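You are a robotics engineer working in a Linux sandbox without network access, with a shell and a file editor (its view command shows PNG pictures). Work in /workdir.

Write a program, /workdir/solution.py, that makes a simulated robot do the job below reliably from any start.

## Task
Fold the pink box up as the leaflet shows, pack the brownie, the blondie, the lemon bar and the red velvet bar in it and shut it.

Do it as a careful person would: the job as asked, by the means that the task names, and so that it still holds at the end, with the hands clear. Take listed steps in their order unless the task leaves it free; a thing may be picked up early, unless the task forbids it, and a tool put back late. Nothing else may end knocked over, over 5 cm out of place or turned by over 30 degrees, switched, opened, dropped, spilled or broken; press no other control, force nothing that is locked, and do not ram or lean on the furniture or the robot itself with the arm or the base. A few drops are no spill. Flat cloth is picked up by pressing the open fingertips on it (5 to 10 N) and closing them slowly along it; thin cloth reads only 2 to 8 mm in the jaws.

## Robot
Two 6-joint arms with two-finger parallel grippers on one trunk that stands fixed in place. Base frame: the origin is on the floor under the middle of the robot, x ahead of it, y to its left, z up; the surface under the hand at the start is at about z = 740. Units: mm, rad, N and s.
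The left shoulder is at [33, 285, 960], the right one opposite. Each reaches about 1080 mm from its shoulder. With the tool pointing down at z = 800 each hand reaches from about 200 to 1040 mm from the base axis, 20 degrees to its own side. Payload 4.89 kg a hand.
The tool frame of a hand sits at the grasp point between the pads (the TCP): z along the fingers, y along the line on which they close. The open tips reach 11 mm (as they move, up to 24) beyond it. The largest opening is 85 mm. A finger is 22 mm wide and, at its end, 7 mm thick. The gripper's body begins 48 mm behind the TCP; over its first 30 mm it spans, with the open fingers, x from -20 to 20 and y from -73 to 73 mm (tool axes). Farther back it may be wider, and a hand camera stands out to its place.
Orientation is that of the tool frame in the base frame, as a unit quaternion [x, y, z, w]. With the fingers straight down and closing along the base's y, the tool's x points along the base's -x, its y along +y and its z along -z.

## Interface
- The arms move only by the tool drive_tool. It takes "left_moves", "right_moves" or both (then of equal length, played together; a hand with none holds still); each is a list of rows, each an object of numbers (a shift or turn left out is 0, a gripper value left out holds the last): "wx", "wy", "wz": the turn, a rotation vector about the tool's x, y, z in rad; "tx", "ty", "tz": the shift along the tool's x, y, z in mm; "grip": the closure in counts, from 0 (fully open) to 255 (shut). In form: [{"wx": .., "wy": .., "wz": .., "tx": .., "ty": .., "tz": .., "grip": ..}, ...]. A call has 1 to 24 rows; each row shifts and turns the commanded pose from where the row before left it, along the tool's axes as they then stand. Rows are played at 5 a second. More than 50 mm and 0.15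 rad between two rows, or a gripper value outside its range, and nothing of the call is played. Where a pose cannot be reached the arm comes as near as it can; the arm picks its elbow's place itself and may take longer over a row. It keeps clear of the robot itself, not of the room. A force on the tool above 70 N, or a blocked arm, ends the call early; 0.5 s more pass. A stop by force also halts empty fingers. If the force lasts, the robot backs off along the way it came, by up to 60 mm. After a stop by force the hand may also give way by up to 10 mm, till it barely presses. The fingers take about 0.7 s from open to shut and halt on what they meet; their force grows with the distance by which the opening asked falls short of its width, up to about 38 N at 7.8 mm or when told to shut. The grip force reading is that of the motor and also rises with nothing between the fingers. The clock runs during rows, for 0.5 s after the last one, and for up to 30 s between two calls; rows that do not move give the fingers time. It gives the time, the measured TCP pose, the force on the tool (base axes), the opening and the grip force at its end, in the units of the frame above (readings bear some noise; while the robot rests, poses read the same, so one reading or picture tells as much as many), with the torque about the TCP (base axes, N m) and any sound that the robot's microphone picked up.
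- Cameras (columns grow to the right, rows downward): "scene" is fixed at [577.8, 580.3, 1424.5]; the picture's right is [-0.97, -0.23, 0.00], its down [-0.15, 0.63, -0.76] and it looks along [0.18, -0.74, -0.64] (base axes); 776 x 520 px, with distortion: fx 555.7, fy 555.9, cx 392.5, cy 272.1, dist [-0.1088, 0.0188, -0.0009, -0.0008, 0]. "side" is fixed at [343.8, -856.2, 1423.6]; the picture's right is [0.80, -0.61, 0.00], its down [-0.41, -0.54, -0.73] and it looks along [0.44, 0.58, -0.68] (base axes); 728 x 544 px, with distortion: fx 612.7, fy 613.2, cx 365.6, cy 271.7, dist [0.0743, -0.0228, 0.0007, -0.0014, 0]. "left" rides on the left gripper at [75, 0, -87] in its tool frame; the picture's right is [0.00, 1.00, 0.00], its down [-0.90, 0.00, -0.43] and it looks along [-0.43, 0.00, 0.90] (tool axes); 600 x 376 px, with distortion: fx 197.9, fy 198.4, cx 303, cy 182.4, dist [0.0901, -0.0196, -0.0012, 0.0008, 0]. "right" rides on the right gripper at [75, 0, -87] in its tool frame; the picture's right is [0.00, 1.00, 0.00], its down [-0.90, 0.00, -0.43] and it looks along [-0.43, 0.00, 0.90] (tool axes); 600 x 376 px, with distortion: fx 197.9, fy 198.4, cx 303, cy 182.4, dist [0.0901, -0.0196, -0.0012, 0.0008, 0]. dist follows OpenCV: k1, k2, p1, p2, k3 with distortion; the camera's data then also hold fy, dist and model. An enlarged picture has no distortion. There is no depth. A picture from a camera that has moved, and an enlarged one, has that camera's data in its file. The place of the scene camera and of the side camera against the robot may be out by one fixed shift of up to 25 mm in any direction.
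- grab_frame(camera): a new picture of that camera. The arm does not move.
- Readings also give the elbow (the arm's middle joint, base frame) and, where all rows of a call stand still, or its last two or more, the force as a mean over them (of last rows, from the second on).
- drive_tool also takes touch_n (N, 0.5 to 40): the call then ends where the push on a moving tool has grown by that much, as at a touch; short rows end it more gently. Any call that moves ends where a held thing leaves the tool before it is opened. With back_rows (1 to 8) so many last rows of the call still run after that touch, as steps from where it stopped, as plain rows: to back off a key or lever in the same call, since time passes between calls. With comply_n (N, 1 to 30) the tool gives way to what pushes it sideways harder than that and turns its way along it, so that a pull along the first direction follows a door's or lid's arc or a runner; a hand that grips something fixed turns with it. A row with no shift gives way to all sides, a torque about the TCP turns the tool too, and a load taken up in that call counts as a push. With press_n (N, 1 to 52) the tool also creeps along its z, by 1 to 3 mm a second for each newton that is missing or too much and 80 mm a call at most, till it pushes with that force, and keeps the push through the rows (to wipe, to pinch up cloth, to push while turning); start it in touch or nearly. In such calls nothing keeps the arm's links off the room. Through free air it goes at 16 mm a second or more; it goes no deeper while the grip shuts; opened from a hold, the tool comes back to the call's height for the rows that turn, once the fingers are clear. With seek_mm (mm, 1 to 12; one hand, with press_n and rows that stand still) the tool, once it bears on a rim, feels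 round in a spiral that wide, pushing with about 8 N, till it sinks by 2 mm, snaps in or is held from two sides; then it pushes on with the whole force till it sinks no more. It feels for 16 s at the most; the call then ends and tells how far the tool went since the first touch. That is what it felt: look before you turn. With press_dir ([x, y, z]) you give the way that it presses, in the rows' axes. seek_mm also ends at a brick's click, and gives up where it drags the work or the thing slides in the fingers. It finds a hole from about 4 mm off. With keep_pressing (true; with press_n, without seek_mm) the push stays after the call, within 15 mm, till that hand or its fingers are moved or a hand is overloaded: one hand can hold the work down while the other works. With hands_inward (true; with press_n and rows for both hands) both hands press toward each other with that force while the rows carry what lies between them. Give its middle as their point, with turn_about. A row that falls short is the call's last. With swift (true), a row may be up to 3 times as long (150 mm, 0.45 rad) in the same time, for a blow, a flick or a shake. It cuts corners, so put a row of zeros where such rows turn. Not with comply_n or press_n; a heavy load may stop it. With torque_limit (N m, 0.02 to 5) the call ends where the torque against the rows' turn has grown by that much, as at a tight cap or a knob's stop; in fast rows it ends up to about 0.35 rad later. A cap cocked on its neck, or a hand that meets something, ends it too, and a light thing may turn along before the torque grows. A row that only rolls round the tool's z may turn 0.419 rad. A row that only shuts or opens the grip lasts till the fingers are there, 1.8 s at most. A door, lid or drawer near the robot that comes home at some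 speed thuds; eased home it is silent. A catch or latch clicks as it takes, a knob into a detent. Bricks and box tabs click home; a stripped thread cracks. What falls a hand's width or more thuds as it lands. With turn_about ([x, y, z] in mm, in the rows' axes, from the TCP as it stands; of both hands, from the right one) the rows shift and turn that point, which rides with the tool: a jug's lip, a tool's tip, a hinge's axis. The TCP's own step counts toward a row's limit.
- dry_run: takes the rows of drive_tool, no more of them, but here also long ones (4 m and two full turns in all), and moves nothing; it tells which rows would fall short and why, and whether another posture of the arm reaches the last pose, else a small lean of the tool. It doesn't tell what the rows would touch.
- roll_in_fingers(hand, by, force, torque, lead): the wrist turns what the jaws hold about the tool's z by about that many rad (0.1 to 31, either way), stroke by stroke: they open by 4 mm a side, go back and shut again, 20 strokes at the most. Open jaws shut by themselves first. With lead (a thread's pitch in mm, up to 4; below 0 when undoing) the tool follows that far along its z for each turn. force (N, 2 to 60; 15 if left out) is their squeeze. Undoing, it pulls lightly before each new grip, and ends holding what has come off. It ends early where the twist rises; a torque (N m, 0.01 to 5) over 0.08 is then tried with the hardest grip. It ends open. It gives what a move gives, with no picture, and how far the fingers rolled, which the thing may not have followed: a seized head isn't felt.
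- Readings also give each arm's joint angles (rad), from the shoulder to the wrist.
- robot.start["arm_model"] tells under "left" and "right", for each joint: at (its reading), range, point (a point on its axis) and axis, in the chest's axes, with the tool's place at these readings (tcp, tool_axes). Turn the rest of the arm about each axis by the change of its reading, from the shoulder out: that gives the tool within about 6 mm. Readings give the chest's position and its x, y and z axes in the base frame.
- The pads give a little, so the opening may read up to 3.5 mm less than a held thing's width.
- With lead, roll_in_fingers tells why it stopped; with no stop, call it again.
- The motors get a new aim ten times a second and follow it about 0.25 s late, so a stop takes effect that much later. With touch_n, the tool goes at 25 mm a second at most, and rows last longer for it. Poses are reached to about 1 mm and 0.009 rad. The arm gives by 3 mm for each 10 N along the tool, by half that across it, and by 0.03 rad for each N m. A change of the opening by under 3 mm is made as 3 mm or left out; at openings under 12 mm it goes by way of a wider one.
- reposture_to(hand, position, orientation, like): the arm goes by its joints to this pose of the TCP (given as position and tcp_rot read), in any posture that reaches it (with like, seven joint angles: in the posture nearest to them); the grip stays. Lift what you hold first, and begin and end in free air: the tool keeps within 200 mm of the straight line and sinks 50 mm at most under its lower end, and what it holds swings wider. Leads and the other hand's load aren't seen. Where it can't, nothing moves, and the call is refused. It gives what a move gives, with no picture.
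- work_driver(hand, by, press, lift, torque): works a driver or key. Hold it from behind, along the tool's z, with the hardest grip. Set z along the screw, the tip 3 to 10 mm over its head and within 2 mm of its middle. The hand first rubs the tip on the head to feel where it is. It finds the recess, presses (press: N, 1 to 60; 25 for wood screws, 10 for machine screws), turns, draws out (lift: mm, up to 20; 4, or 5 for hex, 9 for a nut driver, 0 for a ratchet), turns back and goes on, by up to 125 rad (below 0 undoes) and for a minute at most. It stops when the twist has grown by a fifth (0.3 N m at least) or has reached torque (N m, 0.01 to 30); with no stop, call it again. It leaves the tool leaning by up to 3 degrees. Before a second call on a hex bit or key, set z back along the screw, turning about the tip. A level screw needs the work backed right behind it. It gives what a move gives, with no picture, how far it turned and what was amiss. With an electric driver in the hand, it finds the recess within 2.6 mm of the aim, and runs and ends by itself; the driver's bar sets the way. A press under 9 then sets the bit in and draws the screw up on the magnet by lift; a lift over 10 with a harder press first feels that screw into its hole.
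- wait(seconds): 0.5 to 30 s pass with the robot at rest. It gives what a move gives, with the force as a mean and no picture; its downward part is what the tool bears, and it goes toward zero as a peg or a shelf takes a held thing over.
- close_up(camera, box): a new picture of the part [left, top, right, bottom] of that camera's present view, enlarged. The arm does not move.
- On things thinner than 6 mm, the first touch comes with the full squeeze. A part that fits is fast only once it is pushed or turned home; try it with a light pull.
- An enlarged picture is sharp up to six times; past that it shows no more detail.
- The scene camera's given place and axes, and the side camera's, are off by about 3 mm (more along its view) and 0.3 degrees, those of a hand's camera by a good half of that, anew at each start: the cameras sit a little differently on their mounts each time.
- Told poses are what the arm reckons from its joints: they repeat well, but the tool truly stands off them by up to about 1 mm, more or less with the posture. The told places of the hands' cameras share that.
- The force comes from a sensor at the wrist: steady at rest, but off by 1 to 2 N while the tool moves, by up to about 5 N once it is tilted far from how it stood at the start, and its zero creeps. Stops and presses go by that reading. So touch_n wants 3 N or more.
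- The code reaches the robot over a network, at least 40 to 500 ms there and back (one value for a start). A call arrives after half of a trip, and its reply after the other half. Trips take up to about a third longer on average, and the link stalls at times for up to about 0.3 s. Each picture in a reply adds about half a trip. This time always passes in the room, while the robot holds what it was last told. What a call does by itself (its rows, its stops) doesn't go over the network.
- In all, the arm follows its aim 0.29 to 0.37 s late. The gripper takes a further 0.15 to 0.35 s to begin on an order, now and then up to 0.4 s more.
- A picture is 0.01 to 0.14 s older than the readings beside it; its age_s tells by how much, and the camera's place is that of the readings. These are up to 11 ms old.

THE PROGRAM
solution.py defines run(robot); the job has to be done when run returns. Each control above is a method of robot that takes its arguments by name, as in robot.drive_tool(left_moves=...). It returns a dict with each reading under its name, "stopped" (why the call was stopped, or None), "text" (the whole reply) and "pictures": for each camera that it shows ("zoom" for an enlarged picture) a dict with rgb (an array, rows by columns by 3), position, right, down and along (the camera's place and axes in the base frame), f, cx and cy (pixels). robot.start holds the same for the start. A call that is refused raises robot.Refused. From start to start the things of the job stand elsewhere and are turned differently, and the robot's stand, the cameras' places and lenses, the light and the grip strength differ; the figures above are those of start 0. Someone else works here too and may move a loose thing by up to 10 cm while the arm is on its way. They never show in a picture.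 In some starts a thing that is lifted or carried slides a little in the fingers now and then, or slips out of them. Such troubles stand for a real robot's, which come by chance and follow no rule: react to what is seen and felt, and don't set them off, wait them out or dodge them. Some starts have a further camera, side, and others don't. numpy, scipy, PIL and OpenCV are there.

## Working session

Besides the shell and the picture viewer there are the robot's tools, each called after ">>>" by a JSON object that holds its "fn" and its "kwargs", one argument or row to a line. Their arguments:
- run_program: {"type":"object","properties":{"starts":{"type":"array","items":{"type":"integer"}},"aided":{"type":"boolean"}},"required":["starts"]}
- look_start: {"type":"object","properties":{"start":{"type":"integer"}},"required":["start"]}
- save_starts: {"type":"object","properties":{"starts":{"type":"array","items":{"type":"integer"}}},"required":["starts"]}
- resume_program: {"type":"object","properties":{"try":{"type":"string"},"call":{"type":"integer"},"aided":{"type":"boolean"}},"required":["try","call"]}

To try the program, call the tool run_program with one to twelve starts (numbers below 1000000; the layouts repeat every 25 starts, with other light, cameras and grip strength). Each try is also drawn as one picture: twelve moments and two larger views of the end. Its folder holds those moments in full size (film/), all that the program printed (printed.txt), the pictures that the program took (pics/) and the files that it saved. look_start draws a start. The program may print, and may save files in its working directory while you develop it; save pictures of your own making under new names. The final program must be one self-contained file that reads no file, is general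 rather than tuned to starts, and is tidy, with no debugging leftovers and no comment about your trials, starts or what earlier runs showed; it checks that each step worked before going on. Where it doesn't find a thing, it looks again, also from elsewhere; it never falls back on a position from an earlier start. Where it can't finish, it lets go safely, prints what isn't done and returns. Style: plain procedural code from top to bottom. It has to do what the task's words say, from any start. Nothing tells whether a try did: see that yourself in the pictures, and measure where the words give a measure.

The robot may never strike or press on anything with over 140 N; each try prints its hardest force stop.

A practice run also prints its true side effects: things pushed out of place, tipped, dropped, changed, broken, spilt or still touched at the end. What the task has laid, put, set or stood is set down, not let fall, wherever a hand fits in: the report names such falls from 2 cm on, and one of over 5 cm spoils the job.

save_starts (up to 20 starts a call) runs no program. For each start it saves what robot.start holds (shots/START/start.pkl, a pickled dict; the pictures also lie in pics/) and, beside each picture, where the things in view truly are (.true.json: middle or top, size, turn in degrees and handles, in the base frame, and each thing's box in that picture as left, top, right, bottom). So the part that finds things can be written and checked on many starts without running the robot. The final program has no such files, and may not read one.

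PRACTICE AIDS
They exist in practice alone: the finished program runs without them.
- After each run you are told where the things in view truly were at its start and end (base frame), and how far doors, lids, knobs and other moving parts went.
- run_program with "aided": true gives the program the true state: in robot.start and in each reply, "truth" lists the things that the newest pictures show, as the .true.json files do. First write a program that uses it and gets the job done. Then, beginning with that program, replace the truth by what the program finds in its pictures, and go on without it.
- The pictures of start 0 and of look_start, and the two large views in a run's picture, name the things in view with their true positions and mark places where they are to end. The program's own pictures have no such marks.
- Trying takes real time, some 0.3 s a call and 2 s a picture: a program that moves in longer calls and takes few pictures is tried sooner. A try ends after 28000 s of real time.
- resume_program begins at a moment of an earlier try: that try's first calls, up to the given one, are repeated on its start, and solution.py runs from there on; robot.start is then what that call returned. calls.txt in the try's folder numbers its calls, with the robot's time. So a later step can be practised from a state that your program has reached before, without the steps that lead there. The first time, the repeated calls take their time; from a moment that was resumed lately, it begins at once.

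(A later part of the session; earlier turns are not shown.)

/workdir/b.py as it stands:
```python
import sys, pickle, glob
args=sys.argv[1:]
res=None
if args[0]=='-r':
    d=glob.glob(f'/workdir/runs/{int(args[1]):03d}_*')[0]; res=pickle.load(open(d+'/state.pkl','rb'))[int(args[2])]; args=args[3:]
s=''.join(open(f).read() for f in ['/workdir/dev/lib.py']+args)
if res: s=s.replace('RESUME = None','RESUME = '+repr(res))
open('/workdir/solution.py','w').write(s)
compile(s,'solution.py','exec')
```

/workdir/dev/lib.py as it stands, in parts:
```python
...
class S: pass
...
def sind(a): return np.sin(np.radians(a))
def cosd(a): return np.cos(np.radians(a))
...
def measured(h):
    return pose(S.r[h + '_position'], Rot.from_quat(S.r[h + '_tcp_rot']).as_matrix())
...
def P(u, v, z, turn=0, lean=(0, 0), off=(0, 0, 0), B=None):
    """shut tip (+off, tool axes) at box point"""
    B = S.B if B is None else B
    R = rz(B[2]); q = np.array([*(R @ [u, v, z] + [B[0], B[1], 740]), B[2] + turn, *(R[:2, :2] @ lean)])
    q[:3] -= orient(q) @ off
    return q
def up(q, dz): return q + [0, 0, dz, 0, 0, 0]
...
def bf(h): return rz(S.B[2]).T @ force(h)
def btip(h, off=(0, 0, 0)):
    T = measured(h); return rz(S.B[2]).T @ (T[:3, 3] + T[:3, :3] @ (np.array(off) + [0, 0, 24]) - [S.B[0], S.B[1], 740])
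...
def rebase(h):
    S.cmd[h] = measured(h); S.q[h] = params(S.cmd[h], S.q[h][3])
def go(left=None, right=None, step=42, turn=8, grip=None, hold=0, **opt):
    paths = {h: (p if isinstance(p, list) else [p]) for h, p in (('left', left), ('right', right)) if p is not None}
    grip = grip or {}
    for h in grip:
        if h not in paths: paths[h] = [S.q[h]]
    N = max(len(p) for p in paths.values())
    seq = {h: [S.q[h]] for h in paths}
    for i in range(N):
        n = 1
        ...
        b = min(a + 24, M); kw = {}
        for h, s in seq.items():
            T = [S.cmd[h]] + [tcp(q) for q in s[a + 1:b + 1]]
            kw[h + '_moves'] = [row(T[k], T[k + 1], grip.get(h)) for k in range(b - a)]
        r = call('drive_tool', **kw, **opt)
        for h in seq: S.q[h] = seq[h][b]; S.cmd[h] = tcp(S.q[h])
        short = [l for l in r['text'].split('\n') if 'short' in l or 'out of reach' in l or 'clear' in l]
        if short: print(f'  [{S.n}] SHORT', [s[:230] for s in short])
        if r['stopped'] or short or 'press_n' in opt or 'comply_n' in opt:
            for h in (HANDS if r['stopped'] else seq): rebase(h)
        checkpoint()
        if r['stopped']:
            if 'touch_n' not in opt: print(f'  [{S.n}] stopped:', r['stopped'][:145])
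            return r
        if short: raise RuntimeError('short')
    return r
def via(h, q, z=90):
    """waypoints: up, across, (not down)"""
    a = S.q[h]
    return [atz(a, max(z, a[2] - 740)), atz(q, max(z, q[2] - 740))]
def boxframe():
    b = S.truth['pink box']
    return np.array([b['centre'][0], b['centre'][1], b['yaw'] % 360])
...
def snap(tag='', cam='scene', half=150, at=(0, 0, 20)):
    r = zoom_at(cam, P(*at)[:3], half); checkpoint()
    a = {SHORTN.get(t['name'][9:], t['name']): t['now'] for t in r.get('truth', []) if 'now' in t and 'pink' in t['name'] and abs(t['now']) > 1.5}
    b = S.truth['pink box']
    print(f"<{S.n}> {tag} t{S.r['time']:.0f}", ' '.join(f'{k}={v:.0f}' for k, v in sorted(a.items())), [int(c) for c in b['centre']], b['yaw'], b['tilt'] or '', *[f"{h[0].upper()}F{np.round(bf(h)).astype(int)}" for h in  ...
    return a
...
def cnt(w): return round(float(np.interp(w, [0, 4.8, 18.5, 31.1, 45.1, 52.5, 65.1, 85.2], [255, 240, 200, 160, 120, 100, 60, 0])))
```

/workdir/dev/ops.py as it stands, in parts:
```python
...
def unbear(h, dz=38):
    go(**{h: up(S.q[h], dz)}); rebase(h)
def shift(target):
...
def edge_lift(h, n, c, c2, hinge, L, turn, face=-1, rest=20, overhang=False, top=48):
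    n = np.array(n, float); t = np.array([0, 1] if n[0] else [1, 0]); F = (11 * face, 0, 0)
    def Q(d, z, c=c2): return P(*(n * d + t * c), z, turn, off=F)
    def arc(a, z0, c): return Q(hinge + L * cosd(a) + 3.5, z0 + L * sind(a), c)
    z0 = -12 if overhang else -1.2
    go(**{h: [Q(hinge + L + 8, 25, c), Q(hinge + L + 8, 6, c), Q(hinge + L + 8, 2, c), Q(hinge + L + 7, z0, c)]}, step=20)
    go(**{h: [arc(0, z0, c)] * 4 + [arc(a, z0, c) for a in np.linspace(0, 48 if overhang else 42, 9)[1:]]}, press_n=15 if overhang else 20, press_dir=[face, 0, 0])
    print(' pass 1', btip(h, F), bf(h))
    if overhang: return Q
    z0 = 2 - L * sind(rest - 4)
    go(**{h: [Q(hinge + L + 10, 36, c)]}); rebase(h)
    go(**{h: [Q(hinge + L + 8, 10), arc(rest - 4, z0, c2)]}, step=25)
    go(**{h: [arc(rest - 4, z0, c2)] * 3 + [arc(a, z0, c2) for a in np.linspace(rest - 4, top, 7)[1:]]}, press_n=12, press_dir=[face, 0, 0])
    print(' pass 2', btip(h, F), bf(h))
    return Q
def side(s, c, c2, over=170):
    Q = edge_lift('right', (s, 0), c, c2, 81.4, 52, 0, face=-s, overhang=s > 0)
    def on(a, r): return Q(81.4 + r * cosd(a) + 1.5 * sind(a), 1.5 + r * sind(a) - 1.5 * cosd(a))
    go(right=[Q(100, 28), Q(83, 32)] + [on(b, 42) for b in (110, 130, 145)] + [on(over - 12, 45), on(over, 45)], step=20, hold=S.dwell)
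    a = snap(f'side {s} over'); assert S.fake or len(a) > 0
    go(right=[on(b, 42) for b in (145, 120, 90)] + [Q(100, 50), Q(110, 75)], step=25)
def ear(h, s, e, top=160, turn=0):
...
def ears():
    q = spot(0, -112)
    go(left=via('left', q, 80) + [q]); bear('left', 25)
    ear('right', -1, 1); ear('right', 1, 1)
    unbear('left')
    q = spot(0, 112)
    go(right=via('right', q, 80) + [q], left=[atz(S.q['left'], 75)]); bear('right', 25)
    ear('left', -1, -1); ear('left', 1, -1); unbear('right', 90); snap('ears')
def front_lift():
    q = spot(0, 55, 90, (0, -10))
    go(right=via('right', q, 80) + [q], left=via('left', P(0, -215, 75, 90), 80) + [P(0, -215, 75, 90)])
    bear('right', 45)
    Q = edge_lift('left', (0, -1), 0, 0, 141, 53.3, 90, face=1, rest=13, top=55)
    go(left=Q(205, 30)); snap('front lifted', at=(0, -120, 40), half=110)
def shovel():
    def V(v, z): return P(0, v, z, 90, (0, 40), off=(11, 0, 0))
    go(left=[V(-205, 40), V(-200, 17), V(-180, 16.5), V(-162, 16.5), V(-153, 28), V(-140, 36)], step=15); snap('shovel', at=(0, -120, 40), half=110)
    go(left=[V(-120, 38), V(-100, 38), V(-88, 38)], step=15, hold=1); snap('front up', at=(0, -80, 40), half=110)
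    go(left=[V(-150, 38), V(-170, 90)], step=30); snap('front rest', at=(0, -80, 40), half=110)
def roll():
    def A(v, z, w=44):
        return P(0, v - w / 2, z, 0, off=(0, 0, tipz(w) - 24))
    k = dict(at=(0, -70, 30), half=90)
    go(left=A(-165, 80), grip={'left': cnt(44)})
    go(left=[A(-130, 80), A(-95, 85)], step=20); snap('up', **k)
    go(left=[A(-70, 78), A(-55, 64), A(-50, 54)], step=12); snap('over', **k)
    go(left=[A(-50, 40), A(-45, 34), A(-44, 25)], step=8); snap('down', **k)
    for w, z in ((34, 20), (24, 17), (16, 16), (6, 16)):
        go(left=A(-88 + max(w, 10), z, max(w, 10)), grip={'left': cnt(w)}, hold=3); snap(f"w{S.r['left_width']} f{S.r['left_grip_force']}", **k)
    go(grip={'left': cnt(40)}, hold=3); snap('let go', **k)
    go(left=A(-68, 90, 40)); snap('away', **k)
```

```bash
cd /workdir
python3 - <<'EOF'
import re
s=open('dev/lib.py').read()
s=s.replace("def go(left=None, right=None, step=42, turn=8, grip=None, hold=0, **opt):","def go(left=None, right=None, step=42, turn=8, grip=None, hold=0, fix=False, **opt):\n    hold = max(hold, int(fix))")
s=s.replace("""        if r['stopped'] or short or 'press_n' in opt or 'comply_n' in opt:""","""        if fix and b == M:
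            for h in seq:
                e = measured(h)[:3, 3] - S.cmd[h][:3, 3]
                if np.abs(e).max() > 1: print(f'  [{S.n}] fix {h}', e)
                S.cmd[h] = measured(h)
        if r['stopped'] or short or 'press_n' in opt or 'comply_n' in opt:""")
open('dev/lib.py','w').write(s)
s=open('dev/ops.py').read()
s=s.replace("""    go(**{h: [Q(hinge + L + 8, 25, c), Q(hinge + L + 8, 6, c), Q(hinge + L + 8, 2, c), Q(hinge + L + 7, z0, c)]}, step=20)
""","""    go(**{h: Q(hinge + L + 8, 18, c)}, fix=True)
    go(**{h: [Q(hinge + L + 8, 6, c), Q(hinge + L + 8, 2, c), Q(hinge + L + 7, z0, c)]}, step=20); print(' down', btip(h, F), bf(h))
""")
s=s.replace("z0 = -12 if overhang else -1.2","z0 = -12 if overhang else -0.3")
s=s.replace("go(**{h: [Q(hinge + L + 10, 36, c)]}); rebase(h)","go(**{h: [Q(hinge + L + 10, 36, c)]}, fix=True)")
s=s.replace("go(**{h: up(S.q[h], dz)}); rebase(h)","go(**{h: up(S.q[h], dz)}, fix=True); rebase(h)")
s=s.replace("go(right=[on(b, 42) for b in (145, 120, 90)] + [Q(100, 50), Q(110, 75)], step=25)","go(right=[on(b, 42) for b in (145, 120, 90)] + [Q(100, 50), Q(110, 75)], step=25, fix=True)")
open('dev/ops.py','w').write(s)
EOF
cat > dev/g1.py <<'EOF'
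def main(robot):
    S.dwell = 10; S.B = np.array([683., -200, 181])
    side(-1, 5, 50); a = snap('far'); assert S.fake or a.get('far', 0) > 60
    unbear('left')
    ears(); front_lift(); shovel(); roll()
EOF
python3 b.py -r 20 19 dev/ops.py dev/g1.py
```

```text
(no output)
```

>>> {"fn": "resume_program", "kwargs": {
  "try": "020_start181",
  "call": 19,
  "aided": true
}}

```text
start 181: the program ran to its end; ended at 139 s after 61 calls; force stops 0; side effects: treat box is still touched; picture: runs/022_start181/film.png
truly, at the start (base frame, mm): pink box middle [737.0, -62.0, 741.0], turned 175.0 degrees; brownie middle [864.0, 246.0, 753.0], turned -81.0 degrees; pink box inside top [737.0, -64.0, 743.0], turned 175.0 degrees; blondie middle [919.0, 82.0, 753.0], turned -46.0 degrees; lemon bar middle [739.0, 204.0, 753.0], turned -145.0 degrees; red velvet bar middle [673.0, 279.0, 753.0], turned -77.0 degrees; pink box right back ear middle [621.0, -165.0, 741.0], turned to 0.0 degrees (shut 90.0, open 0.0); pink box right side middle [630.0, -54.0, 741.0], turned to -0.0 degrees (shut 90.0, open 0.0); pink box right lid wing middle [622.0, -276.0, 741.0], turned to 0.0 degrees (shut 90.0, open 0.0); pink box back wall middle [728.0, -174.0, 741.0], turned to -0.0 degrees (shut 90.0, open 0.0); teal stop peg middle [750.0, 445.0, 761.0], turned 180.0 degrees; peg block middle [750.0, 445.0, 747.0], turned -90.0 degrees; pink box lid middle [719.0, -281.0, 741.0], turned to 0.0 degrees (shut 90.0, open 0.0); pink box right front ear middle [639.0, 58.0, 741.0], turned to -0.0 degrees (shut 90.0, open 0.0); letter t tile middle [715.0, 515.0, 752.0], turned -102.0 degrees; letter a tile middle [785.0, 515.0, 752.0], turned -70.0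 degrees
truly, at the end (base frame, mm): pink box middle [686.0, -202.0, 741.0], turned -179.0 degrees; brownie middle [864.0, 246.0, 753.0], turned -81.0 degrees; pink box inside top [686.0, -203.0, 743.0], turned -179.0 degrees; blondie middle [919.0, 82.0, 753.0], turned -46.0 degrees; lemon bar middle [739.0, 204.0, 753.0], turned -145.0 degrees; red velvet bar middle [673.0, 279.0, 753.0], turned -77.0 degrees; pink box back wall middle [688.0, -314.0, 742.0], turned to 0.5 degrees (shut 90.0, open 0.0); pink box left back ear middle [745.0, -289.0, 771.0], turned to 79.2 degrees (shut 90.0, open 0.0); pink box right back ear middle [626.0, -292.0, 773.0], turned to 77.1 degrees (shut 90.0, open 0.0); pink box right front ear middle [624.0, -113.0, 774.0], turned to 78.2 degrees (shut 90.0, open 0.0); pink box left front ear middle [742.0, -111.0, 771.0], turned to 77.0 degrees (shut 90.0, open 0.0); pink box left side middle [771.0, -200.0, 767.0], turned to 81.9 degrees (shut 90.0, open 0.0); pink box right side middle [598.0, -203.0, 766.0], turned to 75.0 degrees (shut 90.0, open 0.0); pink box front wall middle [684.0, -89.0, 742.0], turned to -0.1 degrees (shut 90.0, open 0.0); pink box wall top middle [684.0, -61.0, 742.0], turned to 5.8 degrees (shut 90.0, open 0.0); pink box inner wall middle [684.0, -32.0, 746.0], turned to 2.9 degrees (shut 90.0, open 0.0)
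truly, parts that move: pink box right back ear turns from 90 (shut) to 0 (open) degrees: 0 at the start, -63.1 to 77.4 on the way, 77.1 at the end; pink box right side turns from 90 (shut) to 0 (open) degrees: -0 at the start, -0 to 157.5 on the way, 75 at the end; pink box right lid wing turns from 90 (shut) to 0 (open) degrees: 0 at the start, 0 to 0 on the way, 0 at the end; pink box back wall turns from 90 (shut) to 0 (open) degrees: -0 at the start, -0.4 to 0.5 on the way, 0.5 at the end; pink box lid turns from 90 (shut) to 0 (open) degrees: 0 at the start, 0 to 0.2 on the way, -0 at the end; pink box right front ear turns from 90 (shut) to 0 (open) degrees: -0 at the start, -63.2 to 78.4 on the way, 78.2 at the end; pink box front wall turns from 90 (shut) to 0 (open) degrees: -0 at the start, -0.2 to 7.2 on the way, -0.1 at the end; pink box wall top turns from 90 (shut) to 0 (open) degrees: -0 at the start, -0 to 25.3 on the way, 5.8 at the end
  [20] fix right [1.6 0.7 3.6]
 down [-141.2    4.9   -0.5] [-0.3 -0.5  1.1]
 pass 1 [-108.2    5.7   35. ] [-0.3 -0.2 -0.5]
 pass 2 [-123.6   50.4   27.9] [-9.5  0.2  0.5]
<28> side -1 over t52 eFB=-76 eFF=-76 eNB=-33 eNF=-33 far=160 near=80 [683, -200, 741] -179.0  LF[ 9 -2 45] RF[-12   0  11]
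  [29] fix right [-2.9  0.5 -1.2]
<30> far t54 eFB=-38 eFF=-38 eNB=-33 eNF=-33 far=87 near=80 [683, -200, 741] -179.0  LF[ 8 -2 45] RF[0 0 0]
  [31] fix left [  0.   -2.  -24.3]
  [37] fix left [  0.3  -0.1 -12.5]
  [44] fix right [ -0.1   0.3 -10.7]
<45> ears t94 eFB=79 eFF=77 eNB=77 eNF=78 near=75 [684, -201, 742] -179.0  LF[ 1  0 -1] RF[ 0  0 -1]
 down [  -0.5 -201.8   -0.4] [-0.1 -1.5  1.7]
 pass 1 [  -0.8 -178.    36.4] [ 1.4 -9.4  2.9]
  [51] fix left [-0.2 -2.7 -1.6]
 pass 2 [   0.1 -174.6   38. ] [ 1.  -6.6  1.1]
<55> front lifted t113 eFB=79 eFF=77 eNB=77 eNF=78 far=82 h2=8 h3=5 near=75 [686, -202, 741] -179.0  LF[ 0  0 -2] RF[ 6  2 44]
<57> shovel t116 eFB=79 eFF=77 eNB=77 eNF=78 far=82 h2=6 h3=3 near=75 [686, -202, 741] -179.0  LF[ 0  1 -1] RF[ 5  1 43]
<59> front up t118 eFB=79 eFF=77 eNB=77 eNF=78 far=82 h2=6 h3=3 near=75 [686, -202, 741] -179.0  LF[-1  1 -1] RF[ 6  2 43]
<61> front rest t120 eFB=79 eFF=77 eNB=77 eNF=78 far=82 h2=6 h3=3 near=75 [686, -202, 741] -179.0  LF[-1  2 -1] RF[ 6  2 43]
<64> up t125 eFB=79 eFF=77 eNB=77 eNF=78 far=82 h2=6 h3=3 near=75 [686, -202, 741] -179.0  LF[1 0 0] RF[ 5  1 43]
<66> over t127 eFB=79 eFF=77 eNB=77 eNF=78 far=82 h2=6 h3=3 near=75 [686, -202, 741] -179.0  LF[0 0 0] RF[ 5  1 43]
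<68> down t129 eFB=79 eFF=77 eNB=77 eNF=78 far=82 h2=6 h3=3 near=75 [686, -202, 741] -179.0  LF[ 0 -1  0] RF[ 4  1 43]
<70> w34.0 f0.0 t131 eFB=79 eFF=77 eNB=77 eNF=78 far=82 h2=6 h3=3 near=75 [686, -202, 741] -179.0  LF[0 0 0] RF[ 4  2 43]
<72> w23.9 f0.1 t132 eFB=79 eFF=77 eNB=77 eNF=78 far=82 h2=6 h3=3 near=75 [686, -202, 741] -179.0  LF[0 0 0] RF[ 4  1 43]
<74> w16.0 f0.2 t134 eFB=79 eFF=77 eNB=77 eNF=78 far=82 h2=6 h3=3 near=75 [686, -202, 741] -179.0  LF[0 0 0] RF[ 4  1 43]
<76> w6.4 f0.0 t135 eFB=79 eFF=77 eNB=77 eNF=78 far=82 h2=6 h3=3 near=75 [686, -202, 741] -179.0  LF[1 0 0] RF[ 4  1 43]
<78> let go t138 eFB=79 eFF=77 eNB=77 eNF=78 far=82 h2=6 h3=3 near=75 [686, -202, 741] -179.0  LF[ 1  0 -1] RF[ 4  1 43]
<80> away t139 eFB=79 eFF=77 eNB=77 eNF=78 far=82 h2=6 h3=3 near=75 [686, -202, 741] -179.0  LF[1 0 0] RF[ 4  2 42]
```

```bash
cd /workdir && python3 - <<'EOF'
s=open('dev/ops.py').read()
s=s.replace("""    go(left=Q(205, 30)); snap('front lifted', at=(0, -120, 40), half=110)""","""    go(left=[Q(160, 36), Q(140, 36)], step=15); snap('pushed', at=(0, -120, 40), half=110)
    go(left=Q(215, 40), fix=True); snap('front lifted', at=(0, -120, 40), half=110)""")
open('dev/ops.py','w').write(s)
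EOF
cat > dev/g1.py <<'EOF'
def main(robot):
    front_lift(); shovel(); roll()
EOF
python3 b.py -r 22 45 dev/ops.py dev/g1.py; head -3 runs/022_start181/calls.txt; tail -3 runs/022_start181/calls.txt; cat runs/022_start181/real.txt | cut -c1-100 | head -30
```

```text
1 4.3 s drive_tool
2 6.3 s drive_tool
3 8.0 s drive_tool
78 137.6 s close_up
79 138.8 s drive_tool
80 138.8 s close_up
20 drive_tool 3.4 38.0 []
21 drive_tool 3.8 39.2 []
22 drive_tool 8.4 42.3 []
23 drive_tool 2.6 43.4 []
24 drive_tool 4.2 44.9 []
25 drive_tool 6.1 47.4 []
26 drive_tool 9.1 51.7 []
27 grab_frame 2.0 None ['taken']
28 close_up 1.4 None ['3.14 times; it has an f, cx and cy of its own']
29 drive_tool 4.7 54.0 []
30 close_up 1.5 None ['3.14 times; it has an f, cx and cy of its own']
31 drive_tool 1.9 55.1 []
32 drive_tool 6.1 59.2 []
33 drive_tool 5.3 61.1 []
34 drive_tool 14.4 66.4 []
35 drive_tool 14.3 71.9 []
36 drive_tool 2.6 73.0 []
37 drive_tool 1.5 74.1 []
38 drive_tool 2.4 76.8 []
39 drive_tool 2.6 78.7 []
40 drive_tool 12.8 85.1 []
41 drive_tool 2.3 86.0 []
42 drive_tool 11.3 91.5 []
43 drive_tool 2.6 92.5 []
44 drive_tool 2.0 94.0 []
45 close_up 1.1 None ['3.14 times; it has an f, cx and cy of its own']
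46 drive_tool 4.6 98.7 []
47 drive_tool 3.7 100.6 []
48 drive_tool 3.9 102.8 []
49 drive_tool 1.7 104.0 []
```

>>> {"fn": "resume_program", "kwargs": {
  "try": "022_start181",
  "call": 45,
  "aided": true
}}

```text
start 181: the program ran to its end; ended at 141 s after 38 calls; force stops 0; side effects: treat box is still touched; picture: runs/023_start181/film.png
truly, at the start (base frame, mm): pink box middle [737.0, -62.0, 741.0], turned 175.0 degrees; brownie middle [864.0, 246.0, 753.0], turned -81.0 degrees; pink box inside top [737.0, -64.0, 743.0], turned 175.0 degrees; blondie middle [919.0, 82.0, 753.0], turned -46.0 degrees; lemon bar middle [739.0, 204.0, 753.0], turned -145.0 degrees; red velvet bar middle [673.0, 279.0, 753.0], turned -77.0 degrees; pink box right back ear middle [621.0, -165.0, 741.0], turned to 0.0 degrees (shut 90.0, open 0.0); pink box right side middle [630.0, -54.0, 741.0], turned to -0.0 degrees (shut 90.0, open 0.0); pink box right lid wing middle [622.0, -276.0, 741.0], turned to 0.0 degrees (shut 90.0, open 0.0); pink box back wall middle [728.0, -174.0, 741.0], turned to -0.0 degrees (shut 90.0, open 0.0); teal stop peg middle [750.0, 445.0, 761.0], turned 180.0 degrees; peg block middle [750.0, 445.0, 747.0], turned -90.0 degrees; pink box lid middle [719.0, -281.0, 741.0], turned to 0.0 degrees (shut 90.0, open 0.0); pink box right front ear middle [639.0, 58.0, 741.0], turned to -0.0 degrees (shut 90.0, open 0.0); letter t tile middle [715.0, 515.0, 752.0], turned -102.0 degrees; letter a tile middle [785.0, 515.0, 752.0], turned -70.0 degrees
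truly, at the end (base frame, mm): pink box middle [686.0, -202.0, 741.0], turned -179.0 degrees; brownie middle [864.0, 246.0, 753.0], turned -81.0 degrees; pink box inside top [686.0, -203.0, 743.0], turned -179.0 degrees; blondie middle [919.0, 82.0, 753.0], turned -46.0 degrees; lemon bar middle [739.0, 204.0, 753.0], turned -145.0 degrees; red velvet bar middle [673.0, 279.0, 753.0], turned -77.0 degrees; pink box back wall middle [688.0, -314.0, 742.0], turned to 0.5 degrees (shut 90.0, open 0.0); pink box left back ear middle [745.0, -289.0, 770.0], turned to 79.3 degrees (shut 90.0, open 0.0); pink box right back ear middle [626.0, -292.0, 773.0], turned to 77.2 degrees (shut 90.0, open 0.0); pink box right front ear middle [624.0, -113.0, 774.0], turned to 78.2 degrees (shut 90.0, open 0.0); pink box inner wall middle [684.0, -55.0, 772.0], turned to 5.7 degrees (shut 90.0, open 0.0); pink box left front ear middle [741.0, -111.0, 771.0], turned to 77.1 degrees (shut 90.0, open 0.0); pink box left side middle [771.0, -200.0, 767.0], turned to 82.2 degrees (shut 90.0, open 0.0); pink box right side middle [598.0, -203.0, 766.0], turned to 75.2 degrees (shut 90.0, open 0.0); pink box front wall middle [684.0, -89.0, 742.0], turned to -0.1 degrees (shut 90.0, open 0.0); pink box wall top middle [684.0, -63.0, 745.0], turned to 68.6 degrees (shut 90.0, open 0.0)
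truly, parts that move: pink box right back ear turns from 90 (shut) to 0 (open) degrees: 0 at the start, -33.3 to 77.4 on the way, 77.2 at the end; pink box right side turns from 90 (shut) to 0 (open) degrees: -0 at the start, -0 to 79.5 on the way, 75.2 at the end; pink box right lid wing turns from 90 (shut) to 0 (open) degrees: 0 at the start, 0 to 0 on the way, 0 at the end; pink box back wall turns from 90 (shut) to 0 (open) degrees: -0 at the start, -0.4 to 0.5 on the way, 0.5 at the end; pink box lid turns from 90 (shut) to 0 (open) degrees: 0 at the start, 0 to 0.2 on the way, -0 at the end; pink box right front ear turns from 90 (shut) to 0 (open) degrees: -0 at the start, -33.3 to 88.3 on the way, 78.2 at the end; pink box left side turns from 90 (shut) to 0 (open) degrees: 0.2 at the start, 0.2 to 160.3 on the way, 82.2 at the end; pink box front wall turns from 90 (shut) to 0 (open) degrees: 0 at the start, -0.2 to 12 on the way, -0.1 at the end
 down [   0. -201.   -0.] [ 0.1 -1.1 -0.4]
 pass 1 [  -0.4 -177.8   36.7] [ 1.1 -9.1  2.9]
  [51] fix left [-0.2 -3.5 -1.5]
 pass 2 [  -0.1 -173.9   37.5] [ 2.5 -7.   1.1]
<56> pushed t113 eFB=79 eFF=77 eNB=77 eNF=78 far=82 h1=8 h2=66 h3=16 near=75 [686, -202, 741] -179.0  LF[ 1 -5  1] RF[ 6  2 43]
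  [57] fix left [ 0.1 -2.1 -0.6]
<58> front lifted t115 eFB=79 eFF=77 eNB=77 eNF=78 far=82 h2=30 h3=5 near=75 [686, -202, 741] -179.0  LF[ 1  1 -1] RF[ 6  2 43]
<60> shovel t118 eFB=79 eFF=77 eNB=77 eNF=78 far=82 h1=12 h2=58 h3=11 near=75 [686, -202, 741] -179.0  LF[-1 -2 -1] RF[ 6  2 43]
<62> front up t120 eFB=79 eFF=88 eNB=77 eNF=88 far=82 h1=4 h2=134 h3=12 near=75 [686, -202, 741] -179.0  LF[-1 -1  1] RF[ 5  2 43]
<64> front rest t122 eFB=79 eFF=77 eNB=77 eNF=78 far=82 h2=69 h3=6 near=75 [686, -202, 741] -179.0  LF[-1  1 -1] RF[ 6  2 43]
<67> up t127 eFB=79 eFF=77 eNB=77 eNF=78 far=82 h2=69 h3=6 near=75 [686, -202, 741] -179.0  LF[ 1  0 -1] RF[ 5  1 43]
<69> over t129 eFB=79 eFF=77 eNB=77 eNF=78 far=82 h2=69 h3=6 near=75 [686, -202, 741] -179.0  LF[1 0 0] RF[ 4  1 43]
<71> down t131 eFB=79 eFF=77 eNB=77 eNF=78 far=82 h2=69 h3=6 near=75 [686, -202, 741] -179.0  LF[1 0 0] RF[ 5  1 44]
<73> w34.0 f0.0 t132 eFB=79 eFF=77 eNB=77 eNF=78 far=82 h2=69 h3=6 near=75 [686, -202, 741] -179.0  LF[0 0 0] RF[ 4  1 43]
<75> w23.9 f0.0 t134 eFB=79 eFF=77 eNB=77 eNF=78 far=82 h2=69 h3=6 near=75 [686, -202, 741] -179.0  LF[1 0 0] RF[ 4  1 43]
<77> w16.0 f0.1 t136 eFB=79 eFF=77 eNB=77 eNF=78 far=82 h2=69 h3=6 near=75 [686, -202, 741] -179.0  LF[ 1  0 -1] RF[ 4  1 43]
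<79> w6.4 f0.2 t137 eFB=79 eFF=77 eNB=77 eNF=78 far=82 h2=69 h3=6 near=75 [686, -202, 741] -179.0  LF[ 0  0 -1] RF[ 4  2 43]
<81> let go t139 eFB=79 eFF=77 eNB=77 eNF=78 far=82 h2=69 h3=6 near=75 [686, -202, 741] -179.0  LF[ 1  0 -1] RF[ 4  1 43]
<83> away t141 eFB=79 eFF=77 eNB=77 eNF=78 far=82 h2=69 h3=6 near=75 [686, -202, 741] -179.0  LF[ 1  1 -2] RF[ 4  2 42]
```

```bash
cd /workdir && cat >> dev/ops.py <<'EOF'
def carry():
    k = dict(at=(0, -100, 40), half=100)
    def C(a, dz=21): return P(0, -87.5 - 51 * cosd(a), 1.4 + 51 * sind(a) + dz)
    go(left=via('left', C(0), 85) + [C(0, 70)], grip={'left': cnt(50)}, fix=True)
    go(left=C(0), step=25)
    go(grip={'left': 255}, hold=3); snap(f"pinched w{S.r['left_width']}", **k)
    go(left=[C(a) for a in range(10, 91, 10)], hold=2); snap(f"carried w{S.r['left_width']}", **k)
    go(grip={'left': cnt(44)}, hold=1)
    go(left=C(70, 75), fix=True); snap('released', **k)
EOF
cat > dev/g1.py <<'EOF'
def main(robot):
    S.B = boxframe()
    carry(); roll()
EOF
sed -i 's/go(left=A(-165, 80), grip/go(left=[A(-165, 120), A(-165, 80)], grip/' dev/ops.py
python3 b.py -r 23 64 dev/ops.py dev/g1.py
```

```text
(no output)
```

>>> {"fn": "resume_program", "kwargs": {
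  "try": "023_start181",
  "call": 64,
  "aided": true
}}

```text
start 181: the program ran to its end; ended at 153 s after 29 calls; force stops 0; side effects: treat box is still touched; picture: runs/024_start181/film.png
truly, at the start (base frame, mm): pink box middle [737.0, -62.0, 741.0], turned 175.0 degrees; brownie middle [864.0, 246.0, 753.0], turned -81.0 degrees; pink box inside top [737.0, -64.0, 743.0], turned 175.0 degrees; blondie middle [919.0, 82.0, 753.0], turned -46.0 degrees; lemon bar middle [739.0, 204.0, 753.0], turned -145.0 degrees; red velvet bar middle [673.0, 279.0, 753.0], turned -77.0 degrees; pink box right back ear middle [621.0, -165.0, 741.0], turned to 0.0 degrees (shut 90.0, open 0.0); pink box right side middle [630.0, -54.0, 741.0], turned to -0.0 degrees (shut 90.0, open 0.0); pink box right lid wing middle [622.0, -276.0, 741.0], turned to 0.0 degrees (shut 90.0, open 0.0); pink box back wall middle [728.0, -174.0, 741.0], turned to -0.0 degrees (shut 90.0, open 0.0); teal stop peg middle [750.0, 445.0, 761.0], turned 180.0 degrees; peg block middle [750.0, 445.0, 747.0], turned -90.0 degrees; pink box lid middle [719.0, -281.0, 741.0], turned to 0.0 degrees (shut 90.0, open 0.0); pink box right front ear middle [639.0, 58.0, 741.0], turned to -0.0 degrees (shut 90.0, open 0.0); letter t tile middle [715.0, 515.0, 752.0], turned -102.0 degrees; letter a tile middle [785.0, 515.0, 752.0], turned -70.0 degrees
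truly, at the end (base frame, mm): pink box middle [686.0, -202.0, 741.0], turned -179.0 degrees; brownie middle [864.0, 246.0, 753.0], turned -81.0 degrees; pink box inside top [686.0, -203.0, 743.0], turned -179.0 degrees; blondie middle [919.0, 82.0, 753.0], turned -46.0 degrees; lemon bar middle [739.0, 204.0, 753.0], turned -145.0 degrees; red velvet bar middle [673.0, 279.0, 753.0], turned -77.0 degrees; pink box inner wall middle [685.0, -102.0, 803.0], turned to 44.0 degrees (shut 90.0, open 0.0); pink box back wall middle [688.0, -314.0, 742.0], turned to 0.5 degrees (shut 90.0, open 0.0); pink box left back ear middle [743.0, -289.0, 768.0], turned to 79.2 degrees (shut 90.0, open 0.0); pink box right back ear middle [629.0, -292.0, 771.0], turned to 77.1 degrees (shut 90.0, open 0.0); pink box wall top middle [684.0, -82.0, 784.0], turned to 46.1 degrees (shut 90.0, open 0.0); pink box front wall middle [684.0, -98.0, 761.0], turned to 49.7 degrees (shut 90.0, open 0.0); pink box right front ear middle [627.0, -114.0, 771.0], turned to 79.2 degrees (shut 90.0, open 0.0); pink box left front ear middle [738.0, -115.0, 768.0], turned to 84.7 degrees (shut 90.0, open 0.0); pink box left side middle [769.0, -200.0, 767.0], turned to 87.0 degrees (shut 90.0, open 0.0); pink box right side middle [600.0, -203.0, 767.0], turned to 80.3 degrees (shut 90.0, open 0.0)
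truly, parts that move: pink box right back ear turns from 90 (shut) to 0 (open) degrees: 0 at the start, 0 to 77.2 on the way, 77.1 at the end; pink box right side turns from 90 (shut) to 0 (open) degrees: -0 at the start, -0 to 91.9 on the way, 80.3 at the end; pink box right lid wing turns from 90 (shut) to 0 (open) degrees: 0 at the start, 0 to 0 on the way, 0 at the end; pink box back wall turns from 90 (shut) to 0 (open) degrees: -0 at the start, -0 to 1 on the way, 0.5 at the end; pink box lid turns from 90 (shut) to 0 (open) degrees: 0 at the start, 0 to 0 on the way, -0 at the end; pink box right front ear turns from 90 (shut) to 0 (open) degrees: -0 at the start, -0 to 110.6 on the way, 79.2 at the end; pink box left back ear turns from 90 (shut) to 0 (open) degrees: 79.3 at the start, 79.2 to 79.3 on the way, 79.2 at the end; pink box front wall turns from 90 (shut) to 0 (open) degrees: -0 at the start, -0.1 to 89.3 on the way, 49.7 at the end
<69> pinched w3.2 t130 eFB=79 eFF=77 eNB=77 eNF=78 far=82 h2=82 h3=6 near=75 [686, -202, 741] -179.0  LF[ 2 -2  0] RF[ 4  1 43]
<71> carried w3.2 t133 eFB=79 eFF=89 eNB=77 eNF=89 far=79 h1=88 h2=5 h3=-2 near=74 [686, -202, 742] -179.0 1 LF[-1 -3 -6] RF[ 5  1 44]
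<74> released t136 eFB=79 eFF=77 eNB=77 eNF=78 far=79 h1=43 h2=42 h3=4 near=74 [686, -202, 741] -179.0  LF[ 0  0 -1] RF[ 4  2 43]
<77> up t139 eFB=79 eFF=81 eNB=77 eNF=79 far=78 h1=60 h2=59 h3=6 near=74 [686, -202, 741] -179.0  LF[1 0 0] RF[ 5  2 45]
<79> over t140 eFB=79 eFF=99 eNB=77 eNF=111 far=87 h1=86 h2=80 h3=13 near=86 [686, -202, 741] -179.0  LF[2 0 3] RF[ 5  2 45]
<81> down t142 eFB=79 eFF=90 eNB=77 eNF=106 far=89 h1=88 h2=67 h3=46 near=92 [686, -202, 741] -179.0  LF[ 6 -7 25] RF[ 3  2 44]
  [82] stopped: stopped in row 4 (left hand): the held thing left the tool; the commanded pose is now the measured one
<83> w34.9 f1.7 t144 eFB=79 eFF=90 eNB=77 eNF=90 far=89 h1=89 h2=84 h3=58 near=89 [686, -202, 741] -179.0  LF[ 1 -2  2] RF[ 4  2 45]
<85> w23.9 f3.2 t146 eFB=79 eFF=90 eNB=77 eNF=90 far=89 h1=89 h2=92 h3=64 near=89 [686, -202, 741] -179.0  LF[-1 -2  3] RF[ 4  2 45]
<87> w20.4 f17.5 t147 eFB=79 eFF=90 eNB=77 eNF=90 far=90 h1=89 h2=90 h3=72 near=89 [686, -202, 741] -179.0  LF[-3  3  4] RF[ 4  2 45]
<89> w18.8 f27.4 t149 eFB=79 eFF=90 eNB=77 eNF=90 far=90 h1=89 h2=85 h3=80 near=89 [686, -202, 741] -179.0  LF[-1  6  2] RF[ 4  1 45]
<91> let go t152 eFB=79 eFF=90 eNB=77 eNF=89 far=90 h1=88 h2=80 h3=68 near=89 [686, -202, 741] -179.0  LF[1 1 1] RF[ 4  2 45]
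<93> away t153 eFB=79 eFF=85 eNB=77 eNF=79 far=87 h1=50 h2=46 h3=44 near=80 [686, -202, 741] -179.0  LF[ 0 -1  0] RF[ 4  2 45]
```

```bash
cd /workdir && ls runs/024_start181/pics && cat show.py && python3 - <<'EOF'
import cv2,glob,numpy as np
fs=sorted(glob.glob('runs/024_start181/pics/*zoom.png'))
ims=[cv2.resize(cv2.imread(f),(520,350)) for f in fs]
ims=ims[1:]
while len(ims)%3: ims.append(ims[0]*0)
cv2.imwrite('pics/m.png',np.vstack([np.hstack(ims[i:i+3]) for i in range(0,len(ims),3)]))
EOF
```

```text
087_zoom.json
087_zoom.png
092_scene.json
092_scene.png
093_zoom.json
093_zoom.png
095_zoom.json
095_zoom.png
098_zoom.json
098_zoom.png
102_zoom.json
102_zoom.png
104_zoom.json
104_zoom.png
106_zoom.json
106_zoom.png
108_zoom.json
108_zoom.png
111_zoom.json
111_zoom.png
113_zoom.json
113_zoom.png
115_zoom.json
115_zoom.png
117_zoom.json
117_zoom.png
119_zoom.json
119_zoom.png
import pickle, numpy as np, cv2, json, glob, sys
ims=[]
for s in range(15):
    st=pickle.load(open(f'shots/{s}/start.pkl','rb'))
    p=st['pictures']
    im=p['scene']['rgb'][:,:,::-1].copy()
    im=cv2.resize(im,(582,390))
    cv2.putText(im,str(s)+' '+','.join(p.keys()),(5,20),0,0.6,(0,255,0),2)
    ims.append(im)
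    T={}
    for f in glob.glob(f'shots/{s}/pics/*.true.json'):
        j=json.load(open(f))
        if s==0 and 'scene' in f: print(str(j)[:600])
        for t in (j if isinstance(j,list) else j['things']): T[t['name']]=t
    print(s, st['left_position'], st['right_position'], st['chest position'], p['scene']['position'], p['scene']['rgb'].shape, p['left']['rgb'].shape,p['left']['f'])
    for n in ['pink box','brownie','blondie','lemon bar','red velvet bar']:
        if n in T: print('   ',n,T[n]['centre'],T[n]['size'],T[n]['yaw'])
    print('   ',[n for n in T if 'pink' not in n])
for k in range(3):
    g=ims[k*6:k*6+6]
    while len(g)<6: g.append(np.zeros_like(ims[0]))
    cv2.imwrite(f'pics/ov{k}.png',np.vstack([np.hstack(g[:3]),np.hstack(g[3:])]))
```

View /workdir/pics/m.png

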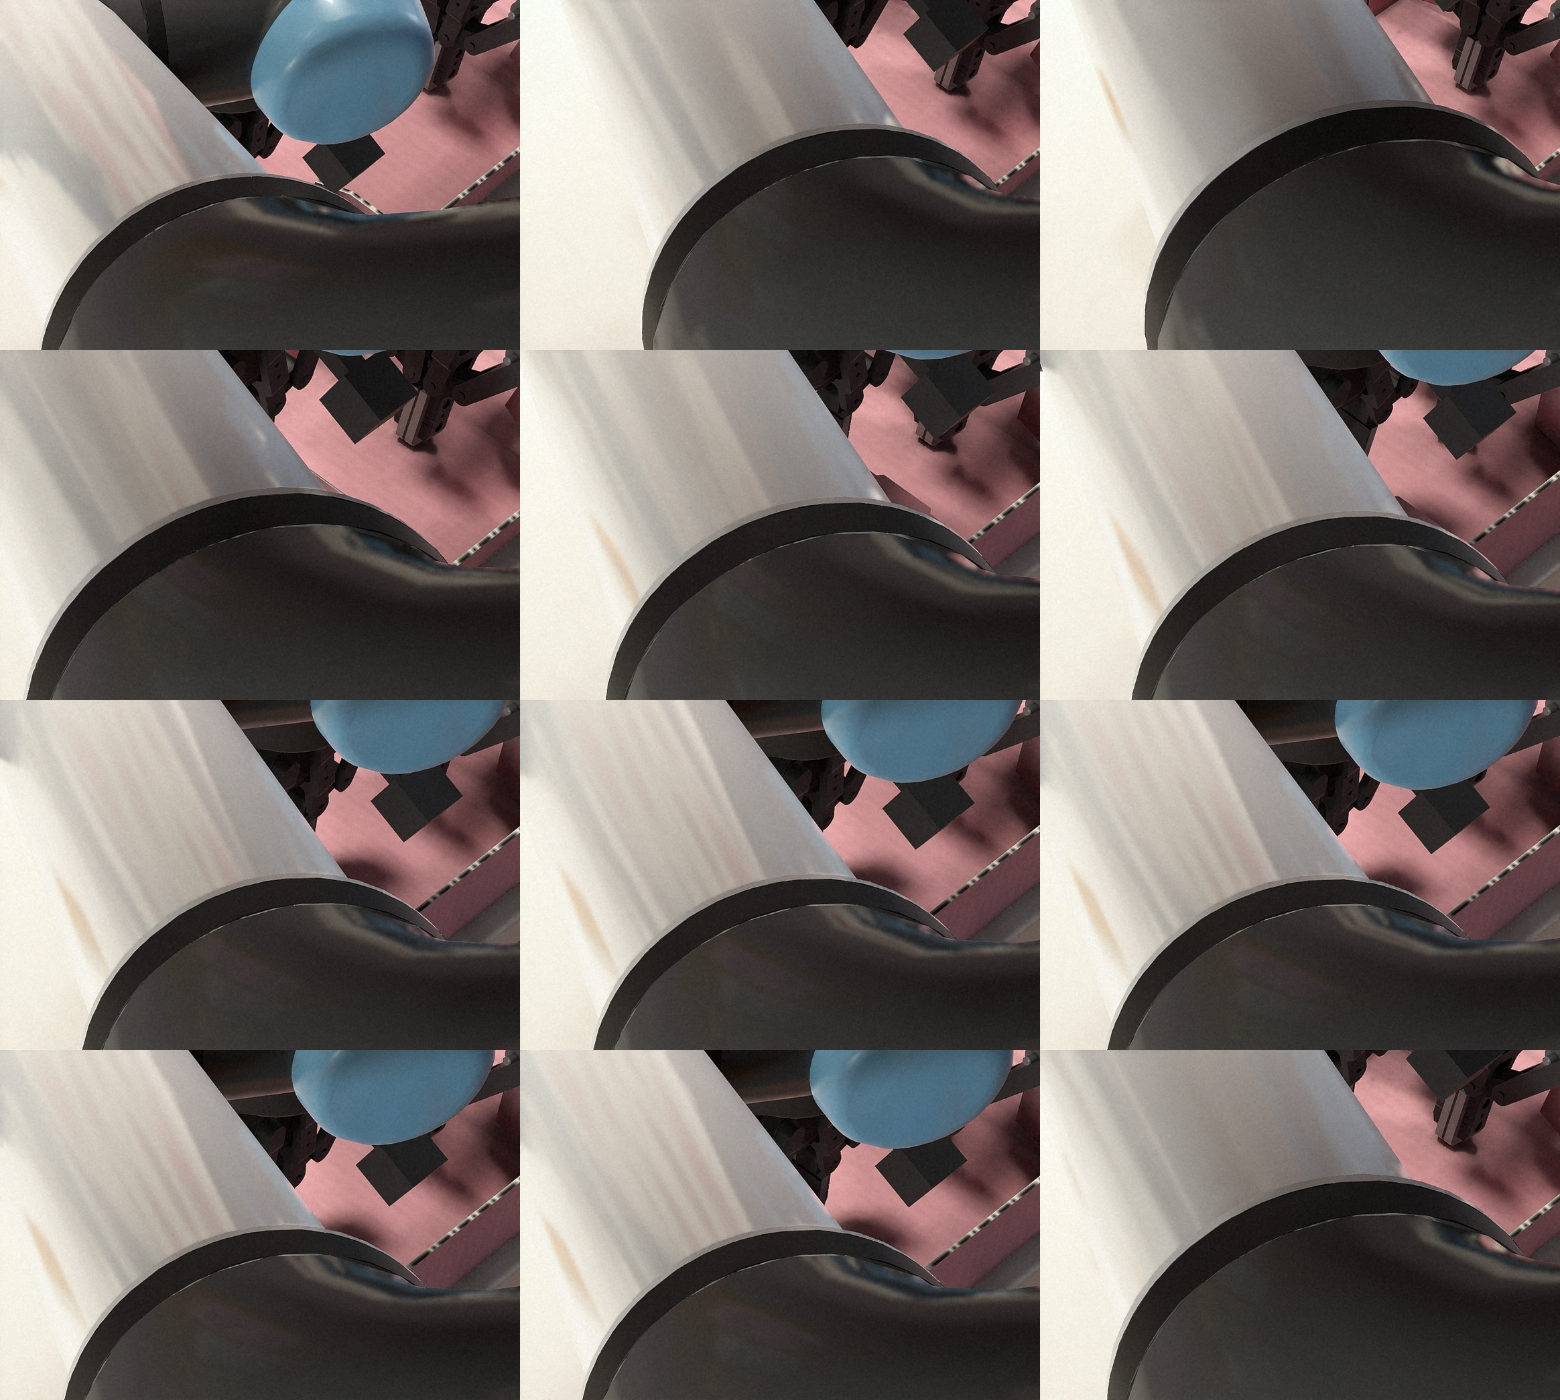

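```bash
cd /workdir && cat > dev/g1.py <<'EOF'
def main(robot):
    k = dict(at=(0, -70, 30), half=70, cam='right')
    def A(z, v=-81, lean=0): return P(0, v, z, 0, (0, lean))
    def sn(t): snap(f"{t} w{S.r['left_width']} f{S.r['left_grip_force']} {btip('left')}", **k)
    go(left=A(6, -76), step=5); sn('low')
    go(left=A(7, -80), grip={'left': 255}, hold=5); sn('shut')
    go(left=A(12, -81), step=1.5); sn('up')
    go(left=A(6, -82), step=1.5); sn('down')
    go(left=A(8, -82, 8), turn=3); sn('tilt out')
    go(left=A(8, -82, -4), turn=3); sn('tilt in')
    go(left=A(8, -82, 0), turn=3); sn('straight')
    go(grip={'left': cnt(30)}, hold=3); sn('open')
EOF
python3 b.py -r 24 85 dev/ops.py dev/g1.py
cat > mont.py <<'EOF'
import cv2,glob,numpy as np,sys
d=glob.glob(f'/workdir/runs/{int(sys.argv[1]):03d}_*'+(sys.argv[3] if len(sys.argv)>3 else ''))[0]
fs=sorted(glob.glob(d+'/pics/*zoom.png'))
sel=eval(sys.argv[2]) if len(sys.argv)>2 else range(len(fs))
fs=[fs[i] for i in sel]; print([f[-12:-9] for f in fs])
ims=[cv2.resize(cv2.imread(f),(480,310),interpolation=cv2.INTER_AREA) for f in fs]
n=min(3,len(ims))
while len(ims)%n: ims.append(ims[0]*0)
cv2.imwrite('/workdir/pics/m.png',np.vstack([np.hstack(ims[i:i+n]) for i in range(0,len(ims),n)]))
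EOF
```

```text
(no output)
```

>>> {"fn": "resume_program", "kwargs": {
  "try": "024_start181",
  "call": 85,
  "aided": true
}}

```text
start 181: the program ran to its end; ended at 161 s after 17 calls; force stops 0; side effects: treat box is still touched; picture: runs/025_start181/film.png
truly, at the start (base frame, mm): pink box middle [737.0, -62.0, 741.0], turned 175.0 degrees; brownie middle [864.0, 246.0, 753.0], turned -81.0 degrees; pink box inside top [737.0, -64.0, 743.0], turned 175.0 degrees; blondie middle [919.0, 82.0, 753.0], turned -46.0 degrees; lemon bar middle [739.0, 204.0, 753.0], turned -145.0 degrees; red velvet bar middle [673.0, 279.0, 753.0], turned -77.0 degrees; pink box right back ear middle [621.0, -165.0, 741.0], turned to 0.0 degrees (shut 90.0, open 0.0); pink box right side middle [630.0, -54.0, 741.0], turned to -0.0 degrees (shut 90.0, open 0.0); pink box right lid wing middle [622.0, -276.0, 741.0], turned to 0.0 degrees (shut 90.0, open 0.0); pink box back wall middle [728.0, -174.0, 741.0], turned to -0.0 degrees (shut 90.0, open 0.0); teal stop peg middle [750.0, 445.0, 761.0], turned 180.0 degrees; peg block middle [750.0, 445.0, 747.0], turned -90.0 degrees; pink box lid middle [719.0, -281.0, 741.0], turned to 0.0 degrees (shut 90.0, open 0.0); pink box right front ear middle [639.0, 58.0, 741.0], turned to -0.0 degrees (shut 90.0, open 0.0); letter t tile middle [715.0, 515.0, 752.0], turned -102.0 degrees; letter a tile middle [785.0, 515.0, 752.0], turned -70.0 degrees
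truly, at the end (base frame, mm): pink box middle [687.0, -202.0, 741.0], turned -179.0 degrees; brownie middle [864.0, 246.0, 753.0], turned -81.0 degrees; pink box inside top [687.0, -204.0, 743.0], turned -179.0 degrees; blondie middle [919.0, 82.0, 753.0], turned -46.0 degrees; lemon bar middle [739.0, 204.0, 753.0], turned -145.0 degrees; red velvet bar middle [673.0, 279.0, 753.0], turned -77.0 degrees; pink box inner wall middle [686.0, -122.0, 768.0], turned to 98.3 degrees (shut 90.0, open 0.0); pink box front wall middle [685.0, -115.0, 767.0], turned to 89.5 degrees (shut 90.0, open 0.0); pink box wall top middle [685.0, -118.0, 793.0], turned to 80.8 degrees (shut 90.0, open 0.0); pink box left front ear middle [738.0, -118.0, 767.0], turned to 89.6 degrees (shut 90.0, open 0.0); pink box right front ear middle [633.0, -119.0, 768.0], turned to 89.6 degrees (shut 90.0, open 0.0); pink box back wall middle [688.0, -314.0, 742.0], turned to 0.6 degrees (shut 90.0, open 0.0); pink box left back ear middle [742.0, -290.0, 767.0], turned to 79.2 degrees (shut 90.0, open 0.0); pink box right back ear middle [634.0, -292.0, 767.0], turned to 77.1 degrees (shut 90.0, open 0.0); pink box left side middle [768.0, -201.0, 767.0], turned to 89.8 degrees (shut 90.0, open 0.0); pink box right side middle [605.0, -203.0, 767.0], turned to 88.9 degrees (shut 90.0, open 0.0)
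truly, parts that move: pink box right back ear turns from 90 (shut) to 0 (open) degrees: 0 at the start, 0 to 77.2 on the way, 77.1 at the end; pink box right side turns from 90 (shut) to 0 (open) degrees: -0 at the start, -0 to 91.9 on the way, 88.9 at the end; pink box right lid wing turns from 90 (shut) to 0 (open) degrees: 0 at the start, 0 to 0 on the way, 0 at the end; pink box back wall turns from 90 (shut) to 0 (open) degrees: -0 at the start, -0 to 1 on the way, 0.6 at the end; pink box lid turns from 90 (shut) to 0 (open) degrees: 0 at the start, -0.7 to 0 on the way, -0.7 at the end; pink box right front ear turns from 90 (shut) to 0 (open) degrees: -0 at the start, -0 to 110.6 on the way, 89.6 at the end; pink box left back ear turns from 90 (shut) to 0 (open) degrees: 79.3 at the start, 79.2 to 79.3 on the way, 79.2 at the end; pink box inner wall turns from 90 (shut) to 0 (open) degrees: 5.7 at the start, -2.4 to 109.1 on the way, 98.3 at the end
  [86] stopped: stopped in row 3 (left hand): the held thing left the tool; the commanded pose is now the measured one
<88> low w24.8 f4.8 [ -0.8 -76.3  10.6] t147 eFB=79 eFF=90 eNB=77 eNF=90 far=90 h1=89 h2=96 h3=63 near=90 [686, -202, 741] -179.0  LF[ 0 -2  0] RF[ 4  2 45]
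<90> shut w19.6 f25.2 [ -0.9 -78.9  11.2] t149 eFB=79 eFF=90 eNB=77 eNF=90 far=90 h1=89 h2=82 h3=85 near=89 [686, -202, 741] -179.0  LF[-1 -1  7] RF[ 4  2 44]
<92> up w9.2 f28.5 [ -0.9 -83.8  11.5] t152 eFB=79 eFF=90 eNB=77 eNF=90 far=90 h1=90 h2=71 h3=109 near=88 [686, -202, 741] -179.0  LF[ 1 -8  2] RF[ 4  2 45]
<94> down w9.2 f28.3 [ -1.  -83.7  11.4] t153 eFB=79 eFF=90 eNB=77 eNF=90 far=90 h1=90 h2=72 h3=109 near=88 [686, -202, 741] -179.0  LF[ 2 -6 13] RF[ 3  2 44]
<96> tilt out w12.7 f30.5 [ -1.1 -82.1  11. ] t155 eFB=79 eFF=90 eNB=77 eNF=90 far=90 h1=90 h2=70 h3=109 near=88 [686, -202, 741] -179.0  LF[-2  4  5] RF[ 4  2 45]
  [97] SOUND heard: click, click
<98> tilt in w9.9 f31.9 [ -1.4 -83.8  10.2] t157 eFB=79 eFF=90 eNB=77 eNF=90 far=90 h1=90 h2=81 h3=100 near=89 [687, -202, 741] -179.0  LF[  3 -10   9] RF[ 4  3 45]
<100> straight w9.2 f31.5 [ -1.6 -83.6  10.2] t158 eFB=79 eFF=90 eNB=77 eNF=90 far=90 h1=90 h2=81 h3=100 near=89 [687, -202, 741] -179.0  LF[-2 -6  3] RF[ 3  3 45]
<102> open w31.2 f0.0 [ -1.6 -83.1  10. ] t161 eFB=79 eFF=90 eNB=77 eNF=90 far=90 h1=90 h2=81 h3=98 near=89 [687, -202, 741] -179.0  LF[0 0 0] RF[ 3  3 45]
```

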